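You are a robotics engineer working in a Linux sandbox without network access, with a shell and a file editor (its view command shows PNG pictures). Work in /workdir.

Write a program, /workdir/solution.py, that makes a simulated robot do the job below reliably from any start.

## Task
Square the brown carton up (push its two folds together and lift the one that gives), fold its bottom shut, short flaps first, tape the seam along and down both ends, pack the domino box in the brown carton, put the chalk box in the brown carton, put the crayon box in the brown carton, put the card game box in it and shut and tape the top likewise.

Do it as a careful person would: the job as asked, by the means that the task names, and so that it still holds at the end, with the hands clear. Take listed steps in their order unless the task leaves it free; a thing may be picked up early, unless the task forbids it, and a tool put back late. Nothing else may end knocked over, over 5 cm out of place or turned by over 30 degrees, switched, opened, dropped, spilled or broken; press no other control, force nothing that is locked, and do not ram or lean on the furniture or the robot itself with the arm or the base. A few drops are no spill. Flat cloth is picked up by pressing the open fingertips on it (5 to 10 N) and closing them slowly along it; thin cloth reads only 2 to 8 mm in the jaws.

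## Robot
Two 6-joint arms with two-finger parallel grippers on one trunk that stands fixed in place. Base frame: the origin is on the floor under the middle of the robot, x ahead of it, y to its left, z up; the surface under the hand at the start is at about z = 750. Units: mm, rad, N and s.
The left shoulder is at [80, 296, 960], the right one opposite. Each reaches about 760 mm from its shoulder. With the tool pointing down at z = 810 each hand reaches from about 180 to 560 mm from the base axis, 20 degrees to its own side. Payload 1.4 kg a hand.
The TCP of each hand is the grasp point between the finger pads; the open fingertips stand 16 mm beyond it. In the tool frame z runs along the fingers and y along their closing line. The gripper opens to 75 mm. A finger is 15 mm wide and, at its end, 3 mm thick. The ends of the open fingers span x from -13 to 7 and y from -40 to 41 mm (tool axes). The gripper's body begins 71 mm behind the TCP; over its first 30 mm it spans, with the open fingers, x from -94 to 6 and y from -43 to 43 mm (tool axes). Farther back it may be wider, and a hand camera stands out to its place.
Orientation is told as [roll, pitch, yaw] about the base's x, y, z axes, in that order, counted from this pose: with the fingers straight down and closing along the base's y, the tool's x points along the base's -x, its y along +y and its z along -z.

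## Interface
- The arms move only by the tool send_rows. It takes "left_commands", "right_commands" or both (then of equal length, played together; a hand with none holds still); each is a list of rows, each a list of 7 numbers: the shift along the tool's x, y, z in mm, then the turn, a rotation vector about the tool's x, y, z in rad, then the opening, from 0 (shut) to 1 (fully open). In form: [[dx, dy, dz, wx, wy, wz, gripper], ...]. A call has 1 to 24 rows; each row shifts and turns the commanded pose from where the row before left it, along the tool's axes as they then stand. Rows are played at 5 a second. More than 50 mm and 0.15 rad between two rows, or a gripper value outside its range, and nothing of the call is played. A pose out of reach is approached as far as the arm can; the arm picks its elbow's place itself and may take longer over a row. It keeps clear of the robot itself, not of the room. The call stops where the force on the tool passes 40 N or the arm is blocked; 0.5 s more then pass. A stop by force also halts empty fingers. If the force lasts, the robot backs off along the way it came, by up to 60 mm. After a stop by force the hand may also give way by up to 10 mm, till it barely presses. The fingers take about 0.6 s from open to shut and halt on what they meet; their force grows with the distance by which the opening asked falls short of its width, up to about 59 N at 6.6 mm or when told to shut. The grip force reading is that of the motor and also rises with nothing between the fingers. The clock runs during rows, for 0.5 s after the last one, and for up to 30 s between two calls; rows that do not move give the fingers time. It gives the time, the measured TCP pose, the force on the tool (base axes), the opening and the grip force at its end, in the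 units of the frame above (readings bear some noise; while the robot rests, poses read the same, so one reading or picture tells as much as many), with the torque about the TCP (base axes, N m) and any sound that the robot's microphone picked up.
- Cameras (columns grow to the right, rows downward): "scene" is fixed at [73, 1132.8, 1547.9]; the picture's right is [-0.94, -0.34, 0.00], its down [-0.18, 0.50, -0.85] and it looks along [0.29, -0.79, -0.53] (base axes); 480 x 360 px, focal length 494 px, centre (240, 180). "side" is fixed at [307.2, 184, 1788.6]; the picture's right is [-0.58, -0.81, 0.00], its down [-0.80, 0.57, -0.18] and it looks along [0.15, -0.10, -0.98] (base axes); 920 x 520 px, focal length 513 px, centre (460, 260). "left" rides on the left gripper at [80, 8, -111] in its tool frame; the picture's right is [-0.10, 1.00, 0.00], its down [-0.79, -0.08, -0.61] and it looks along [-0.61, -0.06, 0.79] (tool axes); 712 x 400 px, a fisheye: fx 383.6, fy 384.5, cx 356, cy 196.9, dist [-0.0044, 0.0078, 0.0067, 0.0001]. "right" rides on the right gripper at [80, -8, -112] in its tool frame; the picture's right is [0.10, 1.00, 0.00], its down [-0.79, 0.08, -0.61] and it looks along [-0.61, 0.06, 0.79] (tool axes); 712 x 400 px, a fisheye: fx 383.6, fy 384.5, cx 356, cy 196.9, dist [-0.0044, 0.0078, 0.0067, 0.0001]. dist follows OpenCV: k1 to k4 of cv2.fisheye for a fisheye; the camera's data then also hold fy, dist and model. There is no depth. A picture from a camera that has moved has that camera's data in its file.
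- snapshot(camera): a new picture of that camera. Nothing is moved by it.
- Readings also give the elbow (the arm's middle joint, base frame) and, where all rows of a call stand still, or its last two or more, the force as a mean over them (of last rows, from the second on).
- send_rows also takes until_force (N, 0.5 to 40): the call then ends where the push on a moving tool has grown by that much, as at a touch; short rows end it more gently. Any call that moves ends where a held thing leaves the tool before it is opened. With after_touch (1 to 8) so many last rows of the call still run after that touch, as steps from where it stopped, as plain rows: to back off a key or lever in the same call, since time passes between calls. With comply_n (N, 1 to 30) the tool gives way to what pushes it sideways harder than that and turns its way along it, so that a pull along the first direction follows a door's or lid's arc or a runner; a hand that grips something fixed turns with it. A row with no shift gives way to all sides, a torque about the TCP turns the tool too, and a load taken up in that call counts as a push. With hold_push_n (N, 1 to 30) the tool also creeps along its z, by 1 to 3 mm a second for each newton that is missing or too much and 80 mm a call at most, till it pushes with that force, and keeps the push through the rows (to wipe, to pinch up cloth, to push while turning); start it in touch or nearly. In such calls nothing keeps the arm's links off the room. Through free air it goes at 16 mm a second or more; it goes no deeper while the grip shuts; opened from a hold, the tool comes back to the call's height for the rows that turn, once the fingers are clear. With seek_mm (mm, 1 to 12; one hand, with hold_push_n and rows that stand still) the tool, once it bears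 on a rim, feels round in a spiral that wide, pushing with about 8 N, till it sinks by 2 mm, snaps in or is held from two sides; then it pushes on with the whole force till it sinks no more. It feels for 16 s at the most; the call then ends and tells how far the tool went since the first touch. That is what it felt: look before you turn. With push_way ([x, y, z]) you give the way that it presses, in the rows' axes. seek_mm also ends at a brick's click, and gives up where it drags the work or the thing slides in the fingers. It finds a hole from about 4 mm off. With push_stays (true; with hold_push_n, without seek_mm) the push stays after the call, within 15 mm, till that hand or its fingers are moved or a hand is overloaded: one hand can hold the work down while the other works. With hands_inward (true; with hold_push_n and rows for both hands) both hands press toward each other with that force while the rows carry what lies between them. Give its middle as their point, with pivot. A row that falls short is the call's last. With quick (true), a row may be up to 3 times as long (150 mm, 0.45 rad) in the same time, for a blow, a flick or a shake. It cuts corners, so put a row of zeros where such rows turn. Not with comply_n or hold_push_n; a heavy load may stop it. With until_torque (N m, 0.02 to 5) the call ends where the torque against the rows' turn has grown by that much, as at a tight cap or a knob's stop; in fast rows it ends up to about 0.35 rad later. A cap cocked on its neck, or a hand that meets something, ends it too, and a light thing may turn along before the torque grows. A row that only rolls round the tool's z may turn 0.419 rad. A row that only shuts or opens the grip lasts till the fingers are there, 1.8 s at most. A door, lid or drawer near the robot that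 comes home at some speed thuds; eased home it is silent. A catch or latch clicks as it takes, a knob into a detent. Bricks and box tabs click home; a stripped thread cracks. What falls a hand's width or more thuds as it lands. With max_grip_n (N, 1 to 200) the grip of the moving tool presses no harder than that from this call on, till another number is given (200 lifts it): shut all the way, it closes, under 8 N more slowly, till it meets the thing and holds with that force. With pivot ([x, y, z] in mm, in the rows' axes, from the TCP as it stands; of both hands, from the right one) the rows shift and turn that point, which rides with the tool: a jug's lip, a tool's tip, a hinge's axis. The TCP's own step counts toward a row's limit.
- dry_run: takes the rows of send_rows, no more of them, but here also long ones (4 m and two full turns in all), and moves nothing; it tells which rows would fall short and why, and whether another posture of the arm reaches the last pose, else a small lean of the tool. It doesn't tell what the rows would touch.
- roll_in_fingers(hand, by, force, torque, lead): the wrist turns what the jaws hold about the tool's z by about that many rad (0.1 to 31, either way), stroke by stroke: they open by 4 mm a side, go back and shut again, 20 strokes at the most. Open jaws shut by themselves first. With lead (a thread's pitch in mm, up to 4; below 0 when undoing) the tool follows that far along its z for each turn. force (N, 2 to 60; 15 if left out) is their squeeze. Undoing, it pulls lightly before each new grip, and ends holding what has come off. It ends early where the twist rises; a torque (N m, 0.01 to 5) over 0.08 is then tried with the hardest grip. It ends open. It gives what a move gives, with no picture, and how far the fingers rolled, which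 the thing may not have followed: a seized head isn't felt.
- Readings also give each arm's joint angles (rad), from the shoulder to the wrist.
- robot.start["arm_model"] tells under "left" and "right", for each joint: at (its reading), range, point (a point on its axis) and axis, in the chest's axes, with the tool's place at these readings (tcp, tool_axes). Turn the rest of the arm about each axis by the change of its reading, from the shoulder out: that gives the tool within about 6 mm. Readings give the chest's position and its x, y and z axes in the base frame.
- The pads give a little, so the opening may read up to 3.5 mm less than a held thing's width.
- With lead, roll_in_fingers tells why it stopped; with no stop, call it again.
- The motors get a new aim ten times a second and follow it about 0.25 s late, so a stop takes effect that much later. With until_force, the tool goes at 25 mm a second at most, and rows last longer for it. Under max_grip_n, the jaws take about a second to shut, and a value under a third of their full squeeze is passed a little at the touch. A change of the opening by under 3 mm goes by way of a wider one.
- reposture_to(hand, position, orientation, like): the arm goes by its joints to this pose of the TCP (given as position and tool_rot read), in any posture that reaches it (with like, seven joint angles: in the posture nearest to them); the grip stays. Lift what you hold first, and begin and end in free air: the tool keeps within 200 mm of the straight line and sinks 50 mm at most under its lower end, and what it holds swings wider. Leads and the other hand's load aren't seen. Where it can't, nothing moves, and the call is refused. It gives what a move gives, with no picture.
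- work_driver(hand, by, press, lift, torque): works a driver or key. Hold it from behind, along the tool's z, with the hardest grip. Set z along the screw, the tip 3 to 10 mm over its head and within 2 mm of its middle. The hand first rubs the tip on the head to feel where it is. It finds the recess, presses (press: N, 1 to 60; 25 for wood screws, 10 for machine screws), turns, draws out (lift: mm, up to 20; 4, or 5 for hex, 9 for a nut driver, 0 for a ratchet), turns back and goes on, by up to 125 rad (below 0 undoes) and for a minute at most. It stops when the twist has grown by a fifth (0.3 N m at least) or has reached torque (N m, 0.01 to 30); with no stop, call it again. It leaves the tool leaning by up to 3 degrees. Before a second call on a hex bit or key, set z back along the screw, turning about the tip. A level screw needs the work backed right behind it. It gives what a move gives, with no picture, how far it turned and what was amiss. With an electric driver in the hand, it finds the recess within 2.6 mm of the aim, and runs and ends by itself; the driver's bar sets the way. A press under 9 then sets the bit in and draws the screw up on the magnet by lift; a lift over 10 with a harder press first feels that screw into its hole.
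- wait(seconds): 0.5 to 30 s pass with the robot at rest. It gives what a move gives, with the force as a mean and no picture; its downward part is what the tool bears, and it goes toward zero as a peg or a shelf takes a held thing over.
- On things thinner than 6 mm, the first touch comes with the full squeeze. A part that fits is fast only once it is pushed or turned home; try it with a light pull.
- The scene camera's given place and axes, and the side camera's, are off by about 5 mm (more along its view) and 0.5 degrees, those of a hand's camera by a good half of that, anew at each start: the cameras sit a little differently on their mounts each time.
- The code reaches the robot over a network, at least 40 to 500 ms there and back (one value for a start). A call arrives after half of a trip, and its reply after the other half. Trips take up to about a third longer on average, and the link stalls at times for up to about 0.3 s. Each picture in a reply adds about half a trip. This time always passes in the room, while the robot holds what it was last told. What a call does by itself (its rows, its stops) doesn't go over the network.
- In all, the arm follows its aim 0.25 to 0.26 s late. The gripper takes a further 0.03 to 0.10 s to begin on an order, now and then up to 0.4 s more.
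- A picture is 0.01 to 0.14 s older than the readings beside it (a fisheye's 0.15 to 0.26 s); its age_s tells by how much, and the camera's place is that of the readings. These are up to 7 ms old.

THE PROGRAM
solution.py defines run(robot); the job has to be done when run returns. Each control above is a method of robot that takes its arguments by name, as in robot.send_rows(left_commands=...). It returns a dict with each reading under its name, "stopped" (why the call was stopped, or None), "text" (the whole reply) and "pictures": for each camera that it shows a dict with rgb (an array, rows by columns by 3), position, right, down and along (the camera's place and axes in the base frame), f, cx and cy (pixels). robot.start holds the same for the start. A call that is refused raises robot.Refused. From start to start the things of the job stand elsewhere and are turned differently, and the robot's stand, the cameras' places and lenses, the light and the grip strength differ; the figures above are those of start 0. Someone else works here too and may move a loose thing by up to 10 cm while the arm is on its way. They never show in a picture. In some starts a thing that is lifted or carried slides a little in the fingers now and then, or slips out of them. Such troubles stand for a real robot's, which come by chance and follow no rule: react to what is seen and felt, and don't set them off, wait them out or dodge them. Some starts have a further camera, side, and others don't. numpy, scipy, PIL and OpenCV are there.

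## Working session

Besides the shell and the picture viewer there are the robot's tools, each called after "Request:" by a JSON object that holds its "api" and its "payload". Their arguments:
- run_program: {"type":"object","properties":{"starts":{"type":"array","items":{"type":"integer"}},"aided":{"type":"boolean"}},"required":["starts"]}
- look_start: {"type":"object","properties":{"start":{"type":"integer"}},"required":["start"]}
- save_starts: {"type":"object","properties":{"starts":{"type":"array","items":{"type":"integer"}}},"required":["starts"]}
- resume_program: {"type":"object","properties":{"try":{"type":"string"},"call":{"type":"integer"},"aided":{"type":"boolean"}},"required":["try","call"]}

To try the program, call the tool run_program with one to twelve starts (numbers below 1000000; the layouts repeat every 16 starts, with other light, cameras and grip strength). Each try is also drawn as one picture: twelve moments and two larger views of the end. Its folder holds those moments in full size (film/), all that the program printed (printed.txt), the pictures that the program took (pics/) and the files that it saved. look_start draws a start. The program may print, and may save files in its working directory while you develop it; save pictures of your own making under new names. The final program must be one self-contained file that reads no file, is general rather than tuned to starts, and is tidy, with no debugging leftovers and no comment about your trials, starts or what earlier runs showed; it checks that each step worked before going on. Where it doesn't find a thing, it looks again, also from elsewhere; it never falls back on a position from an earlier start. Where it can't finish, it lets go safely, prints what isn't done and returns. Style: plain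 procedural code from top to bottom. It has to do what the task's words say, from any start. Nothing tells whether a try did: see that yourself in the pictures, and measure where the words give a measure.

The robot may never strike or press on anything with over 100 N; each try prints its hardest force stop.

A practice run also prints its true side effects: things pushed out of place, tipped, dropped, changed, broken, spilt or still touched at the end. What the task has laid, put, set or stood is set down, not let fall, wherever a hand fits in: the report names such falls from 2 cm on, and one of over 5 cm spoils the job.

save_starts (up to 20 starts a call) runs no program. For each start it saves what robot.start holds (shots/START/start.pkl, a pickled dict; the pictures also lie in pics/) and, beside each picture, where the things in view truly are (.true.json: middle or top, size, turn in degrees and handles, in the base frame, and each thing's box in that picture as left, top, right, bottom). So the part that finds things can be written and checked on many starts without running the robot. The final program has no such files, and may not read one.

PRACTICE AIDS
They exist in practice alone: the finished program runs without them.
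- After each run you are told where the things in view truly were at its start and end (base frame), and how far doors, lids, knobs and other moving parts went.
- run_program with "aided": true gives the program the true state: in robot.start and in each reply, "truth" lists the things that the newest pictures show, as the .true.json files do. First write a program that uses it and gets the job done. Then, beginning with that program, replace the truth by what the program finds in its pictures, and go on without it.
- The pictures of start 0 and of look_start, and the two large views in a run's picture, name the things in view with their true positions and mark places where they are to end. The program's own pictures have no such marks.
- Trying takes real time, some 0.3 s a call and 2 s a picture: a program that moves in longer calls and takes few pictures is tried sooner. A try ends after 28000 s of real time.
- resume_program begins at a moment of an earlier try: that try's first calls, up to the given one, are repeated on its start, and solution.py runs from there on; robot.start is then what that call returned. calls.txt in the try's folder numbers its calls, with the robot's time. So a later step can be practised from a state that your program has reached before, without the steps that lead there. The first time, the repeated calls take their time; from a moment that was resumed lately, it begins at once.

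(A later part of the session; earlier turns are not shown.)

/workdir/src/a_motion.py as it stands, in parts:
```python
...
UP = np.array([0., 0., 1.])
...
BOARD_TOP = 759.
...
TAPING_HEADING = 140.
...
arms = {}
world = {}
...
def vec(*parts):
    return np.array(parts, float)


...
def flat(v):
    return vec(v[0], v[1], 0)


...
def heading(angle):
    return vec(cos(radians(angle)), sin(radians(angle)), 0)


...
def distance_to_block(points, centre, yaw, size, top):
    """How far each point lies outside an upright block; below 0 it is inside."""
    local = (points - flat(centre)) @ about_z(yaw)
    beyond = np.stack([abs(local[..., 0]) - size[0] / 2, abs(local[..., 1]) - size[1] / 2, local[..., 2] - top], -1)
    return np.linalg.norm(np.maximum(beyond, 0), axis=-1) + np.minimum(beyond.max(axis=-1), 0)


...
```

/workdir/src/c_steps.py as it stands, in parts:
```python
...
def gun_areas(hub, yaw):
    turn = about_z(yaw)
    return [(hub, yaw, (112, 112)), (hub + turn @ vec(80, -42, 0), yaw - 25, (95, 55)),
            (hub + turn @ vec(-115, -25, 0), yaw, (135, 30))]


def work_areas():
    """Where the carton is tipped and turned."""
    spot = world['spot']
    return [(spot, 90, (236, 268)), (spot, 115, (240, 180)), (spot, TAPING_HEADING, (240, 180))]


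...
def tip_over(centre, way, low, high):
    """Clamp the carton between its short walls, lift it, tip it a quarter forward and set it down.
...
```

```bash
cd /workdir; sed -n 420,802p src/c_steps.py
```

```text
    withdraw(*HANDS)


def stand_bottom_up():
    centre, yaw, angle = world['tube']
    middle = flat(centre) + UP * (BOARD_TOP + 2) + about_z(yaw) @ corner_offset(angle) / 2
    tip_over(middle, yaw + 90, (-121, -72), (121, 72))
    see_carton(BOTTOM_UP_Z)


def turn_crosswise(level):
    """Push at two opposite corners until the short walls face the arms again."""
    centre, start = world['carton']

    def corners(share, out=0., up=0.):
        way = start + (90 - start) * share
        middle = centre + (world['spot'] - centre) * share + UP * (level + up)
        return {hand: fingertip(middle + SIDE[hand] * (heading(way) * (LENGTH / 2 + 1 + out) + heading(way - 90) * 48 * np.sign(start - 90)),
                                pointing_in(hand)) for hand in HANDS}

    swing(**corners(0, 45, 60))
    move_both([corners(0, 25)])
    move_both([corners(share) for share in np.linspace(0, 1, 7)], step=10, rest=1)
    move_both([corners(1, 20), corners(1, 35, 60)], step=20)
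    world['carton'] = world['spot'], 90.
    world['bulk'] = *world['carton'], (LENGTH, WIDTH), level + 53
    withdraw(*HANDS)


def turn_upright():
    repeat(turn_crosswise, BOTTOM_UP_Z, lambda: abs(world['carton'][1] - 90) < 12, 'the carton does not turn')
    centre, way = world['carton']
    tip_over(flat(centre) + UP * BOTTOM_UP_Z, way, (-73, -121), (73, 53))
    see_carton_on_side()
    centre, way = world['carton']
    tip_over(flat(centre) + UP * (BOARD_TOP + 73), way, (-121, -73), (53, 73))
    see_carton(UPRIGHT_Z)


# ---------------------------------------------------------------- flaps

def carton_axes(level):
    """The middle of the upper rim, the way along the seam toward the near end, and the way across it."""
    centre, way = world['carton']
    return flat(centre) + UP * (level + HEIGHT / 2), heading(way), heading(way - 90)


def on_flap(hinge, inward, angle, tool, force=0., off=0.):
    """Shut fingers on the outside of a flap that is folded in by an angle."""
    c, s = cos(radians(angle)), sin(radians(angle))
    normal = UP * s - inward * c
    return fingertip(hinge + (UP * c + inward * s) * 55 + normal * (2 + off), tool, 0., -normal * force,
                     np.interp(angle, [30, 80], [-10, 4]))


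def fold_short_flaps(level):
    """Fold both in against each other and hold them well past level, so that they stay down."""
    rim, along, _ = carton_axes(level)
    pointing = {'left': heading(180 + max(90., bearing(along))), 'right': heading(min(90., bearing(along)))}

    def press(angle, force=0., off=0.):
        lean = np.interp(angle, [0, 45, 90, 125], [55, 45, 33, 28])
        return {hand: on_flap(rim + along * SIDE[hand] * LENGTH / 2, -along * SIDE[hand], angle,
                              leaning(pointing[hand], lean), force, off) for hand in HANDS}

    swing(**{hand: hover(hand, aim, 45) for hand, aim in press(0, off=45).items()})
    move_both([press(0, off=30)])
    move_both([press(0, off=5), press(20, 2), press(45, 4)], step=12, rest=1)
    move_both([press(70, 5), press(90, 5), press(110, 5), press(125, 4), press(136, 4)], step=12, rest=1)
    dwell(CREASE_TIME)
    move_both([press(110), press(90), press(70), press(45, off=5), press(20, off=40)], step=18)
    withdraw(*HANDS)


def turn_for_taping(level):
    """Take the carton by a standing long flap and swing it round so that the gun can run along its seam."""
    def grip(centre, way, up, opening):
        point = flat(centre) + UP * (level + HEIGHT / 2 + 48 + up) + heading(way - 90) * WIDTH / 2 + heading(way) * 30
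        return point, leaning(-heading(way), 45), opening, ZERO

    centre, way = world['carton']
    goal = world['spot']
    swing(left=grip(centre, way, 75, 0.8))
    move(step=20, rest=1, left=[grip(centre, way, 0, 0.8)])
    set_jaws('left', 0., 200)
    move(step=15, turn=0.1, rest=2, left=[grip(centre + (goal - centre) * k, way + (TAPING_HEADING - way) * k, 3 * (k < 1), 0.)
                                          for k in np.linspace(0, 1, 9)])
    set_jaws('left', 0.6)
    move(left=[grip(goal, TAPING_HEADING, 75, 0.6)])
    world['carton'] = goal, TAPING_HEADING
    world['bulk'] = *world['carton'], (LENGTH, WIDTH), level + 121
    withdraw('left')


def fold_long_flaps(level):
    """Fold both shut and hold them a while; they spring back about halfway."""
    rim, _, across = carton_axes(level)
    pointing = {'left': heading(265), 'right': across}

    def press(angle, force=0., off=0.):
        lean = np.interp(angle, [0, 90], [54, 50])
        return {hand: on_flap(rim + UP * 3.5 + across * SIDE[hand] * WIDTH / 2, -across * SIDE[hand], angle,
                              leaning(pointing[hand], lean), force, off) for hand in HANDS}

    swing(**{hand: hover(hand, aim, 50) for hand, aim in press(0, off=50).items()})
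    move_both([press(0, off=30)])
    for angle, force in ((5, 2), (20, 6), (35, 8), (50, 9), (65, 10), (80, 10), (92, 11)):
        move_both([press(angle, force)], step=10, rest=1)
    dwell(CREASE_TIME)
    move_both([press(70, 2), press(50, off=5), press(35, off=25)], step=15)
    world['bulk'] = *world['carton'], (LENGTH, WIDTH), rim[2] + 50
    withdraw(*HANDS)


def repeat(step, level, done, complaint):
    for _ in range(3):
        step(level)
        see_carton(level)
        if done():
            return
    raise Trouble(complaint)


def fold_flaps(level):
    repeat(fold_short_flaps, level, lambda: min(world['short']) > 72, 'the short flaps do not stay folded')
    repeat(turn_for_taping, level, lambda: abs(world['carton'][1] - TAPING_HEADING) < 9
           and np.linalg.norm(world['carton'][0] - world['spot']) < 25, 'the carton does not turn')
    repeat(fold_long_flaps, level, lambda: min(world['long']) > 38, 'the long flaps do not stay folded')


# ---------------------------------------------------------------- tape gun

def gun_grip(second):
    """The hand's place in the gun's axes: camera toward the handle's end, or, for taping, toward the roller."""
    if second:
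        return GUN_HANDLE, axes(vec(sin(radians(15)), 0, -cos(radians(15))), vec(1, 0, 0))
    return GUN_HANDLE, axes(-UP, vec(-1, 0, 0))


def gun_aim(roller, gun, second=True, opening=0., force=ZERO):
    place, tool = gun_grip(second)
    return roller + gun @ place, gun @ tool, opening, force


def lying_gun_aim(hub, yaw, second, opening=0.):
    return gun_aim(flat(hub) + UP * GUN_LYING_Z - about_z(yaw) @ GUN_HUB, about_z(yaw), second, opening)


def roller_position():
    position, tool = pose('right')
    place, grip = gun_grip(True)
    return position - tool @ grip.T @ place


def holds_gun():
    return 15 < jaw_width('right') < 30


def bear_gun(second):
    place, tool = gun_grip(second)
    arms['load']['right'] = 3.7, tool.T @ (vec(-115, 55, 0) - place), tool.T @ -place
    arms['held']['right'] = (GUN_OUTLINE - place) @ tool


def grip_gun(second):
    """Look at the lying gun from above, grip its handle and lift it a little."""
    for _ in range(4):
        expected = world['gun'][0]
        approach('right', lying_gun_aim(*world['gun'], False, 1.), 120)
        if not see_gun():
            lift_away('right')
            find_gun()
        elif np.linalg.norm(world['gun'][0] - expected) < 30:
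            aim = lying_gun_aim(*world['gun'], second, 0.75)
            if margin('right', aim) < 0:
                return False
            swing(right=backed(aim, 90))
            move(right=[backed(aim, 45)])
            move(step=15, rest=2, right=[shifted(aim, flat(settle('right', backed(aim, 45))) - UP * 2)])
            set_jaws('right', 0., 200)
            if holds_gun():
                bear_gun(second)
                move(step=15, rest=1, right=[shifted(lying_gun_aim(*world['gun'], second), UP * 45)])
                return True
            set_jaws('right', 0.75)
            move(right=[backed(aim, 90)])
    raise Trouble('the tape gun could not be gripped')


def lay_gun(hub, yaw, second):
    aim = lying_gun_aim(hub, yaw, second)
    move(step=20, turn=0.1, right=[shifted(aim, UP * 45)])
    move(step=8, rest=1, right=[shifted(aim, flat(settle('right', shifted(aim, UP * 45))))])
    arms['load']['right'], arms['held']['right'] = None, []
    set_jaws('right', 0.)
    set_jaws('right', 0.75)
    move(right=[backed(arms['aim']['right'], 100)])
    world['gun'] = hub, yaw


def regrip_place():
    """A free place near the gun where it lies so turned that the hand can take it either way round."""
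    hub, yaw = world['gun']
    taken = box_areas() + work_areas()
    choices = []
    for shift in outline(ZERO, 0, (200, 100), 20.):
        for turned in range(int(yaw), int(yaw) + 100, 5):
            if on_board((hub + shift)[None]) > 42 and min(
                    margin('right', lying_gun_aim(hub + shift, turned, second)) for second in (False, True)) > 0.2:
                points = np.vstack([outline(*area, 25.) for area in gun_areas(hub + shift, turned)])
                room = min(gap(points, area) for area in taken)
                choices.append((np.linalg.norm(shift) / 10 + (turned - yaw) / 3 - 2 * min(room, 25), tuple(hub + shift), turned))
    _, place, turned = min(choices)
    return vec(*place), turned


def take_gun():
    for _ in range(3):
        if margin('right', lying_gun_aim(*world['gun'], True)) > 0.05 and grip_gun(True):
            move(step=25, right=[shifted(arms['aim']['right'], UP * 90)])
            return
        grip_gun(False)
        lay_gun(*regrip_place(), False)
    raise Trouble('the tape gun could not be taken for taping')


def put_gun_down():
    swing(right=shifted(lying_gun_aim(*world['gun'], True), UP * 110))
    lay_gun(*world['gun'], True)
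    lift_away('right')
    withdraw('right')


def put_gun_back():
    grip_gun(False)
    lay_gun(*world['gun home'], False)
    lift_away('right')
    withdraw('right')


# ---------------------------------------------------------------- taping

def seam_aim(level, spot, height, pitch, push=0., press=0., offset=ZERO):
    """The roller at a spot along the seam and a height over it, pushing along the seam and pressing down."""
    rim, along, _ = carton_axes(level)
    c, s = cos(radians(pitch)), sin(radians(pitch))
    nose, back = -along * c - UP * s, UP * c - along * s
    return gun_aim(rim + along * spot + UP * (5.3 + height) + offset, np.column_stack([nose, back, np.cross(nose, back)]),
                   force=along * push - UP * press)


def astride_seam(level, up=0., force=ZERO):
    rim, along, _ = carton_axes(level)
    return fingertip(rim + along * 70 + UP * (5.2 + up), leaning(-along, 55), 0.9, force, 7.)


def beside_seam(level, up=0., force=ZERO):
    rim, along, across = carton_axes(level)
    return fingertip(rim + across * 52 + UP * (5.2 + up), leaning(about_z(-45) @ -along, 48), 0., force, 7.)


def run_tape(level):
    """Roll one strip up the far end, along the seam and down the near end, and cut it."""
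    ready = seam_aim(level, -150, 75, 80)
    move(rest=1, right=[ready])
    error = see_roller(level)
    rim, along, across = carton_axes(level)
    lane = [-across * (error @ across) - UP * error[2]]
    offset = [lane[0]]

    def roll(stations, hold, step):
        move(step=step, rest=1, right=[seam_aim(level, *station, offset=offset[0]) for station in stations], left=[hold])
        drift = (roller_position() - rim - lane[0]) @ across
        offset[0] = lane[0] + across * np.clip((offset[0] - lane[0]) @ across - 0.7 * drift, -15, 15)

    swing(left=astride_seam(level, 75))
    move(step=10, rest=1, left=[astride_seam(level, 30), astride_seam(level, 0, -UP * 18)])
    firm, against = astride_seam(level, 0, -UP * 18), astride_seam(level, 0, -UP * 18 - along * 4)
    roll([(-145, -52, 80)], firm, 25)
    roll([(-122, -52, 80)], firm, 10)
    roll([(-116, -52, 80, 6)], against, 8)
    roll([(-116, -25, 80, 6, -1)], against, 6)
    roll([(-116, 0, 80, 6, -1)], against, 6)
    roll([(-118, 4, 80, 1), (-120, 42, 78)], firm, 8)
    roll([(-86, 42, 76)], firm, 8)
    roll([(-86, 18, 76)], firm, 6)
    roll([(-86, 12.5, 76, 0, 7)], firm, 6)
    roll([(-55, 12.5, 72, 1, 7)], firm, 6)
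    move(step=15, left=[astride_seam(level, 30)])
    move(step=15, rest=1, left=[beside_seam(level, 30), beside_seam(level, 0, -UP * 15)])
    firm, against = beside_seam(level, 0, -UP * 15), beside_seam(level, 0, -UP * 20 + along * 4)
    for spot, pitch in ((-30, 66), (-5, 60), (20, 55), (45, 50), (70, 45), (95, 40)):
        roll([(spot, 12.5, pitch, 1, 7)], firm, 8)
    roll([(98, 18, 40), (132, 24, 38), (132, -8, 38)], firm, 8)
    roll([(116, -8, 38, -7)], against, 6)
    roll([(116, -30, 38, -7, 1)], against, 6)
    roll([(116, -52, 38, -7, 1)], against, 6)
    roll([(116, -52, 52, -3)], against, 6)
    roll([(145, -50, 50)], firm, 10)
    roll([(140, 60, 45)], firm, 20)
    move(left=[beside_seam(level, 20), backed(beside_seam(level, 20), 90)])
    move(right=[seam_aim(level, 0, 75, 60), ready])
    withdraw('left')


def tape_seam(level):
    take_gun()
    swing(right=seam_aim(level, -160, 75, 80))
    run_tape(level)
    see_carton(level)
    put_gun_down()


# ---------------------------------------------------------------- packing

def slot_aims(name, hand, slot, floor, pitch):
    """The way of a held box from above the open carton down to its slot."""
    rim, along, _ = carton_axes(UPRIGHT_Z)
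    length, _, height = BOXES[name]
    best = None
    for way in (world['carton'][1] + 90, world['carton'][1] - 90):
        def at(spot, z):
            tilt = 8 * spot / 60 * (heading(way - 90) @ along)
            return within_reach(hand, (flat(rim) + along * spot + heading(way) * 39 + UP * z, box_tool(way, 0, tilt), 0., ZERO))
        low = BOARD_TOP + 7 + floor + height - 4 + (length - 18) * sin(radians(max(0., pitch))) / 2
        aims = [at(slot / 4, z) for z in (1000, 940, 880)] + [at(slot / 2, 850), at(slot, max(low + 8, 828)), at(slot, low - 3)]
        score = min(margin(hand, aim) for aim in aims) + aims[-1][1][:, 2] @ -UP
        if best is None or score > best[0]:
            best = score, aims
    return best[1]


def pack_box(name, slot, floor):
    hand, (_, pitch, _) = pick_box(name, packing_grip(name))
    aims = slot_aims(name, hand, slot, floor, pitch)
    lift_away(hand)
    swing(**{hand: aims[0]})
    offset = flat(settle(hand, aims[0]))
    move(step=20, **{hand: [shifted(aim, offset) for aim in aims[1:3]]})
    offset = flat(settle(hand, aims[2]))
    move(step=10, rest=1, **{hand: [shifted(aim, offset) for aim in aims[3:]]})
    set_jaws(hand, (BOXES[name][1] + 9) / 75)
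    opening = arms['aim'][hand][2]
    arms['held'][hand] = []
    move(step=20, **{hand: [(*shifted(aim, offset)[:2], opening, ZERO) for aim in
                            [shifted(aims[-1], UP * 25)] + aims[3::-1]]})
    del world['boxes'][name]
    withdraw(hand)
    see_carton(UPRIGHT_Z)


def pack():
    for name, slot, floor in (('domino box', 60, 0), ('chalk box', -60, 0), ('crayon box', 0, 0), ('card game box', 0, 28)):
        pack_box(name, slot, floor)


# ---------------------------------------------------------------- the job

def prepare():
    survey()
    board, yaw = world['board']
    world['spot'] = vec(max(378., board[0] - 95), min(20., board[1] + 85), 0)
    world['gun home'] = world['gun']
    for _ in range(3):
        centre, yaw, _ = world['tube']
        goal, goal_yaw = squaring_place()
        swept = [flat_area(goal, goal_yaw, 15), flat_area((centre + goal) / 2, yaw, 15)] if goal is not centre else []
        clear_areas(work_areas() + fold_areas(goal, goal_yaw) + swept, [flat_area(centre, yaw)])
        if not swept:
            break
        slide_flat_carton(goal, goal_yaw)


def begin(robot):
    arms.update(robot=robot, reply=robot.start, heard='', sent={}, aim={}, load={hand: None for hand in HANDS},
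                held={hand: [] for hand in HANDS})
    for hand in HANDS:
        accept_pose(hand, min(1., jaw_width(hand) / 75))
    world.update(boxes={}, carton=None, bulk=NOTHING, board=None)


STEPS = [prepare, square_up, stand_bottom_up, lambda: fold_flaps(BOTTOM_UP_Z), lambda: tape_seam(BOTTOM_UP_Z), turn_upright,
         pack, lambda: fold_flaps(UPRIGHT_Z), lambda: tape_seam(UPRIGHT_Z), put_gun_back]
```

```bash
cd /workdir; cat dev/aid.py dev/fake2.py dev/fk.sh dev/tr.sh dev/cam.py dev/lay.py; cat solution.py
```

```text
"""dev wrapper: builds the job from src/, adds logging, checkpoints and (optionally) truth in place of vision"""
import sys,pickle,os,types,time,copy
sys.path.insert(0,'/workdir/dev')
import numpy as np, lib, steps
from kin import *
np.set_printoptions(precision=1,suppress=True,linewidth=200)
def build(vision):
    J=types.ModuleType('job')
    for f in ['a_motion']+(['b_vision'] if vision else [])+['c_steps']:
        exec(compile(open(f'/workdir/src/{f}.py').read(),f+'.py','exec'),J.__dict__)
    return J
class Spy:
    def __init__(s,r,n=0): s.r=r; s.start=r.start; s.n=n; s.last=r.start; s.log=[]; s.truth={}; s.pics=[]; s.cur={}; s.note(r.start)
    def note(s,r):
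        if 'left_position' in r: s.last=r
        for t in r.get('truth') or []: s.truth[t['name']]=t
        s.cur={t['name']:t for t in r.get('truth') or []} or getattr(s,'cur',{})
    def T(s): return s.cur
    def __getattr__(s,k):
        def f(**kw):
            r=getattr(s.r,k)(**kw); s.n+=1; s.note(r)
            if hasattr(s,'hook'): s.hook(k,kw,r)
            return r
        return f
def fmt(v): return ' '.join(f'{x:.0f}' for x in v)
def state(spy):
    T=spy.T(); o=steps.cpose(spy) if T else None; g=lambda n:(f"{T['brown carton '+n]['now']:.0f}" if 'brown carton '+n in T else '?')
    if o is None: return ''
    return f"C {fmt(o[0])} top {o[1][0,0]:.2f} {o[1][1,0]:.2f} {o[1][2,0]:.2f} az {degrees(atan2(o[1][1,1],o[1][0,1]))%180:.0f} th {o[2]:.0f} b "+' '.join(g(k+' bottom flap') for k in('left','right','front','back'))+' t '+' '.join(g(k+' top flap') for k in('left','right','front','back'))
def truth_layer(J,spy,fake):
    W=J.world
    def snap(tag,hands=J.HANDS,fixed=()):
        if fake or getattr(J,'NOSNAP',0): return
        P={}
        for c in list(hands)+list(fixed): P[c]=spy.snapshot(camera=c)['pictures'][c]
        spy.pics.append(dict(tag=tag,n=spy.n,pics=P,truth=copy.deepcopy(spy.T()),alltruth=copy.deepcopy(spy.truth),world=copy.deepcopy(W),reply={k:v for k,v in spy.last.items() if k not in('pictures','truth')}))
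    def gun():
        g=spy.truth['red tape gun']; W['gun']=J.flat(np.array(g['centre'])+Rz(radians(g['yaw']))@V(31,7.5,0)),g['yaw']
    def box(n): t=spy.truth[n]; W['boxes'][n]=J.flat(t['centre']),t['yaw']
    def survey():
        J.swing(**{h:(*J.arm_chain(h,V(-J.SIDE[h]*0.3,0,1.6,1.45,0,0))[:2],1.,J.ZERO) for h in J.HANDS}); snap('survey',fixed=('scene','side'))
        import lay; k=int(os.environ.get('LAY') or os.getcwd().split('start')[-1])%16; W['board']=V(*lay.BOARD[k],0),0.
        for n,t in {**lay.truth(k+16),**lay.truth(k)}.items(): spy.truth.setdefault(n,t)
        spy.truth.setdefault('red tape gun',{'centre':[lay.BOARD[k][0]+9,lay.BOARD[k][1]-360,788],'yaw':0})
        for n in J.BOXES: box(n)
        gun(); t=spy.truth['brown carton inside']; y=t['yaw']+90; W['tube']=J.flat(np.array(t['top'])+Rz(radians(y))@V(45,0,0)),y,0.
    def see_tube():
        snap('tube',fixed=('scene',))
        if fake: return True
        c,R,th=steps.cpose(spy); W['tube']=J.flat(c-R@V(0,-70*cos(radians(th)),70*sin(radians(th)))),degrees(atan2(R[1,1],R[0,1]))-90,th; return True
    def carton(tag,level=None):
        snap(tag,fixed=('scene',))
        if fake: W['short']=W['long']=(90,90); return True
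        c,R,th=steps.cpose(spy); want={J.BOTTOM_UP_Z:-1,J.UPRIGHT_Z:1,None:0}[level]
        if abs(R[2,0]-want)>0.15 or level and abs(c[2]-level)>12: raise J.Trouble('carton stands wrong')
        end='bottom' if want<0 else 'top'; g=lambda n:spy.truth.get(f'brown carton {n} {end} flap',{'now':0})['now']
        W['short']=g('left'),g('right'); W['long']=g('front'),g('back')
        c,R,th=steps.cpose(spy); a=degrees(atan2(R[1,1],R[0,1]))%180 if abs(R[2,1])<.7 else degrees(atan2(R[1,0],R[0,0]))%180
        W['carton']=J.flat(c),a; return True
    def see_box(n,h):
        snap('box '+n,(h,))
        if not fake: box(n)
        return True
    def see_gun():
        snap('gun',('right',))
        if not fake: gun()
        return True
    def see_roller(level):
        snap(f'roller {level}',('left',),('scene',))
        if fake: return J.ZERO
        p,R=J.pose('right'); err=lib.true_gun(spy.truth['red tape gun'],R@J.gun_grip(True)[1].T)[0]-J.roller_position(); print('roller error',err); return err
    J.__dict__.update(survey=survey,see_tube=see_tube,see_carton=lambda l:carton(f'carton {l}',l),see_carton_on_side=lambda:carton('side'),
        see_box=see_box,find_box=lambda n:None if fake else box(n),see_gun=see_gun,find_gun=gun,see_roller=see_roller)
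def make(vision=False,frm=None,steps_=None,patch=None):
    """frm=(run,step): go on from that run's checkpoint"""
    def run(robot):
        fake=type(robot).__name__=='Fake2'; J=build(vision); spy=Spy(robot); J.begin(spy); first=0; marks={}
        if not vision: truth_layer(J,spy,fake)
        if frm:
            marks=pickle.load(open(f'/workdir/runs/{frm[0]}/marks.pkl','rb')); m=marks[frm[1]]; first=frm[1]; marks={k:v for k,v in marks.items() if k<first}
            J.world.update(m['world']); J.arms.update(m['arms']); spy.n=m['n']; spy.truth={**m['truth'],**spy.truth}
        if patch: patch(J,spy)
        out=open('trace.txt','w')
        def hook(k,kw,r):
            if fake: return robot.check(J,k,kw)
            if k=='snapshot': return
            f=sys._getframe(2); names=[]
            while f and f.f_code.co_filename in('a_motion.py','b_vision.py','c_steps.py'):
                if f.f_code.co_filename!='a_motion.py': names.append(f'{f.f_code.co_name}:{f.f_lineno}')
                f=f.f_back
            hs=[h for h in J.HANDS if h+'_commands' in kw]; J.arms['reply']=r
            s=f"{spy.n} t{r['clock']:.0f} {'<'.join(names[:2])} "+' '.join(f"{h[0]}[{fmt(J.pose(h)[0]-J.arms['aim'][h][0])} F {fmt(r[h+'_wrist_force'])} w{J.jaw_width(h):.0f}]" for h in hs)+' | '+state(spy)
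            g=spy.T().get('red tape gun')
            if g and J.arms['load']['right'] and J.world['carton'] and any(n.startswith('run_tape') for n in names):
                o=steps.cpose(spy); e=J.heading(J.world['carton'][1]); A=np.array([e,np.cross(e,lib.UP),lib.UP])
                if o: s+=' roller '+fmt(A@(lib.true_gun(g,J.pose('right')[1]@J.gun_grip(True)[1].T)[0]-o[0]-lib.UP*52.3))
            for n in J.BOXES:
                if n in spy.T() and any(x.startswith(('pack_box','pick_box','drag','move_box')) for x in names):
                    t=spy.T()[n]
                    if np.abs(np.array(t['centre'])-seen.get(n,0)).max()>1.5: s+=f" {n[:4]} {fmt(t['centre'])} y{t['yaw']:.0f} t{t.get('tilt',0):.0f}"
                    seen[n]=np.array(t['centre'])
            s+=' '+' '.join(l[:150] for l in r['text'].split('\n') if l.startswith(('heard','stopped')) or 'reach' in l)
            print(s,file=out,flush=True)
        seen={}; spy.hook=hook
        try:
            for i in range(first,(steps_ or len(J.STEPS))+1):
                marks[i]=dict(n=spy.n,world=copy.deepcopy(J.world),arms={k:copy.deepcopy(v) for k,v in J.arms.items() if k not in('robot','reply')},truth=copy.deepcopy(spy.truth),reply={k:v for k,v in spy.last.items() if k!='pictures'})
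                pickle.dump(marks,open('marks.pkl','wb')); print('step',i,'call',spy.n,'t',spy.last['clock'],'' if fake else state(spy),flush=True)
                if i<(steps_ or len(J.STEPS)): J.STEPS[i]()
        except J.Trouble:
            print(''.join(l for l in __import__('traceback').format_exc().splitlines(True)[-7:]),state(spy) if not fake else '')
        finally:
            pickle.dump(spy.pics,open('looks.pkl','wb'))
    return run
"""ideal robot with a coarse collision check: fake2.py START... | RUN STEP"""
import sys,pickle,runpy,os,traceback
sys.path.insert(0,'/workdir/dev')
from fake import *
import hand as Hd
class Fake2(Fake):
    fake=True
    def __init__(s,*a): super().__init__(*a); s.w={h:75. for h in BASE}; s.told=set(); s.rows=[]; s.calls=0
    def rep(s):
        r=super().rep(); r.pop('truth',None)
        for h in BASE:
            if hasattr(s,'J') and s.J.arms['aim'][h][3].any():
                p,R=s.J.arms['aim'][h][:2]; r[h+'_position']=list(p); r[h+'_tool_rot']=list(Rot.from_matrix(R@R0.T).as_euler('xyz'))
        for h in BASE: r[h+'_gripper_width']=s.w[h]
        return r
    def wait(s,seconds): s.t+=seconds; return s.rep()
    def send_rows(s,left_commands=None,right_commands=None,**k):
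        s.rows=[]; C={'left':left_commands,'right':right_commands}; s.calls+=1
        names=[];f=sys._getframe(1); loc={}
        while f:
            if f.f_code.co_filename in('c_steps.py','a_motion.py'): names.append(f'{f.f_code.co_name}:{f.f_lineno}'); loc={**f.f_locals,**loc}
            f=f.f_back
        s.names=names
        for i in range(len(left_commands or right_commands)):
            for h in BASE:
                if C[h]:
                    w=C[h][i]; p,R=s.P[h]; s.P[h]=(p+R@w[:3],R@Rot.from_rotvec(w[3:6]).as_matrix()); assert np.linalg.norm(w[:3])<=50 and np.linalg.norm(w[3:6])<=0.15 and 0<=w[6]<=1,w
                    m=ik(h,*s.P[h])[1]
                    if m<0: s.tell(f'reach {h}',round(m,2))
                    held=22 if any(n.startswith('grip_gun') for n in names) else {'d':46,'ch':45,'cr':50,'ca':54}[loc['name'][:1 if loc['name'][0]=='d' else 2]] if any(n.startswith('pick_box') for n in names) else 0
                    if w[6]>0: s.w[h]=w[6]*75
                    elif held or s.w[h] not in(22,46,45,50,54): s.w[h]=held
            s.rows.append(dict(s.P))
        s.t+=0.8+0.2*len(s.rows); return s.rep()
    def tell(s,what,val):
        key=(what,[n for n in s.names if not n.startswith(('move:','swing:','move_both','roll:'))][:2]); k=str(key)
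        if k not in s.told: s.told.add(k); print('   FAKE',*key,val)
    def check(s,J,k,kw):
        s.J=J
        if k!='send_rows': return
        free=any(n.startswith(('swing','lift_away','approach')) for n in s.names); worst={}
        soft=any(J.arms['aim'][h][3].any() for h in BASE)
        for P in s.rows if not soft else [{h:J.arms['aim'][h][:2] for h in BASE}]:
            d={'hand-hand':Hd.hh(P['left'],P['right'])-15}
            for h in BASE:
                Q=P[h][0]+np.vstack([Hd.HP,[(0,38,16),(0,-38,16)]])@P[h][1].T
                d['beam '+h]=Hd.dbox(Q,(-80,-420,820),(160,420,885))-15; d['table '+h]=Q[:-2,2].min()-772
                d['bin '+h]=J.distance_to_block(Q,*J.left_fence()).min()-5
                if free and h+'_commands' in kw:
                    if len(J.arms['held'][h]): Q=np.vstack([Q,P[h][0]+J.arms['held'][h]@P[h][1].T])
                    d['carton '+h]=J.distance_to_block(Q,*J.world['bulk']).min()-20; d['low '+h]=Q[:,2].min()-805
            for h in BASE:
                Q=P[h][0]+Hd.HP@P[h][1].T
                if 'gun' in J.world and not any('box' in n or 'gun' in n for n in s.names):
                    for n,(c,y) in J.world['boxes'].items(): d[n+' '+h]=J.distance_to_block(np.vstack([Q,P[h][0]+P[h][1][:,2]*16]),c,y,J.BOXES[n],759+J.BOXES[n][2]).min()-8
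            for n,v in d.items(): worst[n]=min(v,worst.get(n,0))
        for n,v in worst.items():
            if v<0: s.tell(n,round(v))
if __name__=='__main__':
    os.makedirs('/tmp/fk',exist_ok=True); os.chdir('/tmp/fk'); import aid
    if '_start' in sys.argv[1]:
        m=pickle.load(open(f'/workdir/runs/{sys.argv[1]}/marks.pkl','rb'))[int(sys.argv[2])]; r=Fake2(m['reply'],m['arms']['sent'])
        (runpy.run_path('/workdir/solution.py')['run'] if os.environ.get('SOL') else aid.make(False,(sys.argv[1],int(sys.argv[2]))))(r); print('call',m['n'],'time',r.t)
    else:
      for a in sys.argv[1:]:
        os.environ['LAY']=a; r=Fake2(pickle.load(open(f'/workdir/shots/{a}/start.pkl','rb')))
        try: (runpy.run_path('/workdir/solution.py')['run'] if os.environ.get('SOL') else aid.make())(r)
        except Exception: print(''.join(traceback.format_exc().splitlines(True)[-9:]))
        print('== start',a,'time',round(r.t),'calls',r.calls)
#!/bin/bash
# all warnings once, with the starts where they occur
cd /workdir; for s in "$@"; do echo $s; done | xargs -P2 -I{} sh -c 'python dev/fake2.py {} > /tmp/fk_{}.txt 2>&1'
python - "$@" <<'P'
import sys,re,collections
W=collections.OrderedDict(); T=[]
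for s in sys.argv[1:]:
    L=open(f'/tmp/fk_{s}.txt').read().split('\n')
    for l in L:
        m=re.match(r'\s+FAKE (.*) (\S+)$',l)
        if m: W.setdefault(m[1].replace("'",''),[]).append(f'{s}:{m[2]}')
        elif l.startswith('=='): T.append(s+':'+l.split()[4])
        elif 'Trouble' in l or 'Error' in l: print(s,*[x.split('"')[-1].strip(', ') for x in L if x.startswith('  File')][-4:],l)
        elif l.startswith('#'): print(s,l)
for k,v in W.items(): print(k,*(v if len(v)<5 else [f'{len(v)}x',min(v,key=lambda x:float(x.split(':')[1]))]))
print(*T)
P
#!/bin/bash
# tr.sh RUN pattern
grep -E "$2" /workdir/runs/$1/trace.txt | sed -E 's/ t [-0-9?]+ [-0-9?]+ [-0-9?]+ [-0-9?]+//; s/<[a-z_]+:[0-9]+//; s/ b [-0?1]+ [-0?1]+ [-0?1]+ [-0?1]+//; s/top 1.00 -?0.0. -?0.0. //' | cut -c1-${3:-150}
from kin import *
import cv2, json
from PIL import Image
class Cam:
    def __init__(s,d):
        s.p=np.array(d['position'],float); M=np.column_stack([d['right'],d['down'],d['along']]).astype(float)
        u,_,v=np.linalg.svd(M); s.R=u@v
        s.f=d['f']; s.fy=d.get('fy',d['f']); s.c=V(d['cx'],d['cy']); s.k=np.array(d['dist']) if d.get('model')=='fisheye' else None
        s.rgb=d.get('rgb')
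    def proj(s,P):
        Q=(np.atleast_2d(P)-s.p)@s.R
        if s.k is None: xy=Q[:,:2]/Q[:,2:3]
        else:
            r=np.hypot(Q[:,0],Q[:,1])+1e-9; t=np.arctan2(r,Q[:,2]); t2=t*t
            xy=Q[:,:2]*(t*(1+t2*(s.k[0]+t2*(s.k[1]+t2*(s.k[2]+t2*s.k[3]))))/r)[:,None]
        return xy*[s.f,s.fy]+s.c-0.5
    def ray(s,uv):
        xy=(np.atleast_2d(uv)+0.5-s.c)/[s.f,s.fy]
        if s.k is None: d=np.column_stack([xy,np.ones(len(xy))])
        else:
            r=np.hypot(*xy.T)+1e-9; t=r.copy()
            for _ in range(8):
                t2=t*t; t=r/(1+t2*(s.k[0]+t2*(s.k[1]+t2*(s.k[2]+t2*s.k[3]))))
            d=np.column_stack([xy*(np.sin(t)/r)[:,None],np.cos(t)])
        d=d@s.R.T
        return d/np.linalg.norm(d,axis=1,keepdims=True)
    def hit(s,uv,z):
        d=s.ray(uv); return s.p+d*((z-s.p[2])/d[:,2])[:,None]
def load(path):
    d=json.load(open(path[:-4]+'.json')) if __import__('os').path.exists(path[:-4]+'.json') else json.load(open(__import__('os').path.dirname(path)+'/000_'+path[:-4].split('_')[-1]+'.json'))
    d['rgb']=np.array(Image.open(path).convert('RGB')); return Cam(d)
def box_edges(c,size,yaw):
    R=Rz(radians(yaw)); P=np.array([[x,y,z] for x in(-.5,.5) for y in(-.5,.5) for z in(-.5,.5)])*size@R.T+c
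    return [(P[i],P[j]) for i in range(8) for j in range(i) if bin(i^j).count('1')==1]
def draw(img,cam,edges,col=(255,0,255),S=1):
    for a,b in edges:
        uv=(cam.proj(np.linspace(a,b,20))+0.5)*S-0.5
        if np.abs(uv).max()<5000: cv2.polylines(img,[np.round(uv*16).astype(np.int32)],False,col,1,cv2.LINE_AA,4)
def ortho(cam,z,x0,x1,y0,y1,res=1.0):
    xs=np.arange(x1,x0,-res); ys=np.arange(y1,y0,-res)
    X,Y=np.meshgrid(xs,ys,indexing='ij'); uv=cam.proj(np.column_stack([X.ravel(),Y.ravel(),np.full(X.size,z)])).reshape(*X.shape,2).astype(np.float32)
    return cv2.remap(cam.rgb,uv[...,0],uv[...,1],cv2.INTER_CUBIC)
from kin import *
import json,glob,pickle
def truth(s):
    T={}
    for f in glob.glob(f'/workdir/shots/{s}/pics/*.true.json'):
        for t in json.load(open(f))['things']: T[t['name']]=t
    return T
SZ={'domino box':(115,46,36),'chalk box':(85,45,30),'crayon box':(95,50,28),'card game box':(82,54,24)}
BOARD=[(480,96),(390,-90),(490,10),(440,10),(390,110),(390,10),(490,60),(390,-90),(390,10),(390,10),(440,10),(490,60),(390,-90),(390,-40),(390,-40),(390,-40)]
if __name__=='__main__':
  import cv2
  W=np.full((4*330,4*470,3),255,np.uint8)
  for s in range(16):
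    T=truth(s); st=pickle.load(open(f'/workdir/shots/{s}/start.pkl','rb'))
    px=lambda p:(int(235+(s%4)*470-p[1]*.42),int(330*(s//4)+335-p[0]*.42))
    def rect(c,size,yaw,col):
        P=[px(V(*c[:2],0)+Rz(radians(yaw))@V(a*size[0]/2,b*size[1]/2,0)) for a,b in((1,1),(1,-1),(-1,-1),(-1,1))]
        cv2.polylines(W,[np.array(P)],True,col,2)
    B={'centre':BOARD[s],'yaw':-90}; rect(B['centre'],(880,400),B['yaw'],(0,0,0))
    t=T.get('brown carton inside',{'yaw':-90,'top':(BOARD[s][0]-45,BOARD[s][1]+70,0)}); Rc=Rz(radians(t['yaw']+90)); c=np.array(t['top'])+Rc@V(45,-70,0); rect(c,(241,340),t['yaw']+90,(30,100,160))
    for n,col in zip(SZ,((0,0,255),(0,160,0),(0,200,230),(255,0,0))):
        if n in T: rect(T[n]['centre'],SZ[n],T[n]['yaw'],col)
    g=([v for k,v in T.items() if 'tape gun' in k]+[None])[0]
    if g: rect(g['centre'],(300,110),g['yaw'],(0,120,255))
    for h in BASE: cv2.circle(W,px(BASE[h]),4,(0,0,0),-1); cv2.ellipse(W,px(BASE[h]),(int(485*.42),)*2,0,180,360,(200,200,200))
    cv2.drawMarker(W,px((390,0)),(255,0,255))
    cv2.putText(W,f"{s} {'side' if 'side' in st['pictures'] else ''}",((s%4)*470+5,330*(s//4)+25),0,0.7,(0,0,0),2)
    print(s,'side' in st['pictures'],np.round(st['pictures']['scene']['position']),g and (g['name'],g['yaw'],np.round(np.array(g['centre'][:2])-BOARD[s])),[k for k in T if not k.startswith('brown') and k not in SZ and 'gun' not in k and 'board' not in k])
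  cv2.imwrite('/workdir/v/a.png',W)
import sys; sys.path.insert(0,'/workdir/dev')
import aid,e2
TR=[dict(test=1,**k) for k in [dict(snap=1),dict(slant=33),dict(slant=20),dict(slant=10),dict(w=0),dict(w=35),dict(cam=1,slant=33),dict(cam=1,slant=20),dict(F=3),dict(F=10),dict(pace=5)]]
run=aid.make(frm=('041_start9',2),steps_=3,patch=lambda J,s:e2.patch(J,s,TR))
```

```bash
cd /workdir; python - <<'P'
import re
s=open('src/c_steps.py').read()
s=s.replace("""    tip_over(flat(centre) + UP * (BOARD_TOP + 73), way, (-121, -73), (53, 73))""","""    tip_over(flat(centre) - heading(way - 90) * 22 + UP * (BOARD_TOP + 73), way, (-99, -73), (75, 73))""")
s=s.replace("""    return [(spot, 90, (236, 268)), (spot, 115, (240, 180)), (spot, TAPING_HEADING, (240, 180))]""","""    return [(spot, 90, (236, 268)), (spot, 115, (240, 180)), (spot, TAPING_HEADING, (240, 180)),
            (spot + vec(0, -235, 0), 0, (150, 70))]""")
open('src/c_steps.py','w').write(s)
s=open('dev/fake2.py').read()
s=s.replace("""            for n,v in d.items(): worst""","""                    for k_,a_ in enumerate(J.gun_areas(*J.world['gun'])):
                        if J.arms['load']['right'] is None: d[f'gun{k_} '+h]=J.distance_to_block(np.vstack([Q,P[h][0]+P[h][1][:,2]*16]),*a_,759+(54 if k_<2 else 42)).min()-8
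            for n,v in d.items(): worst""")
open('dev/fake2.py','w').write(s)
P
printf "import sys; sys.path.insert(0,'/workdir/dev')\nimport aid\nrun=aid.make()\n" > solution.py; time dev/fk.sh $(seq 0 15) 2>&1 | grep -v hand-hand
```

```text
11 line 109, in run line 774, in pack line 754, in pack_box line 145, in pick_box job.Trouble: the card game box could not be gripped
low left [approach:77, move_box_clear:188] 0:-1
low right [approach:77, move_box_clear:188] 0:0
low right [lift_away:81, move_box_clear:193] 7x 2:-4
low left [lift_away:81, move_box_clear:193] 0:-4 4:-5
carton left [tip_over:407, stand_bottom_up:427] 16x 0:-7
carton right [turn_crosswise:441, repeat:537] 16x 0:-1
domino box left [open_tube:296, square_up:367] 1:-3 6:-2
chalk box right [tip_over:408, turn_upright:456] 1:-10
gun0 right [tip_over:408, stand_bottom_up:427] 4:-7
beam right [pick_box:134, pack_box:754] 5:0 7:-10 8:0 15:-2
beam right [set_jaws:366, pick_box:135] 5:0 7:-10 8:0 15:-2
beam right [pick_box:136, pack_box:754] 5:0 8:0 15:-5
beam left [pick_box:134, pack_box:754] 8:-12 12:-7
beam left [set_jaws:366, pick_box:135] 8:-12 12:-7
beam right [move_box_clear:189, clear_areas:200] 13:-12
beam right [set_jaws:366, move_box_clear:190] 13:-12
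beam right [approach:77, pick_box:126] 15:-5
beam right [pick_box:133, pack_box:754] 15:-5
beam right [lift_away:81, pack_box:756] 15:-5
0:782 1:678 2:760 3:737 4:739 5:741 6:761 7:757 8:720 9:721 10:753 11:559 12:736 13:715 14:697 15:717
real	1m22.786s
user	2m36.712s
sys	0m4.834s
```

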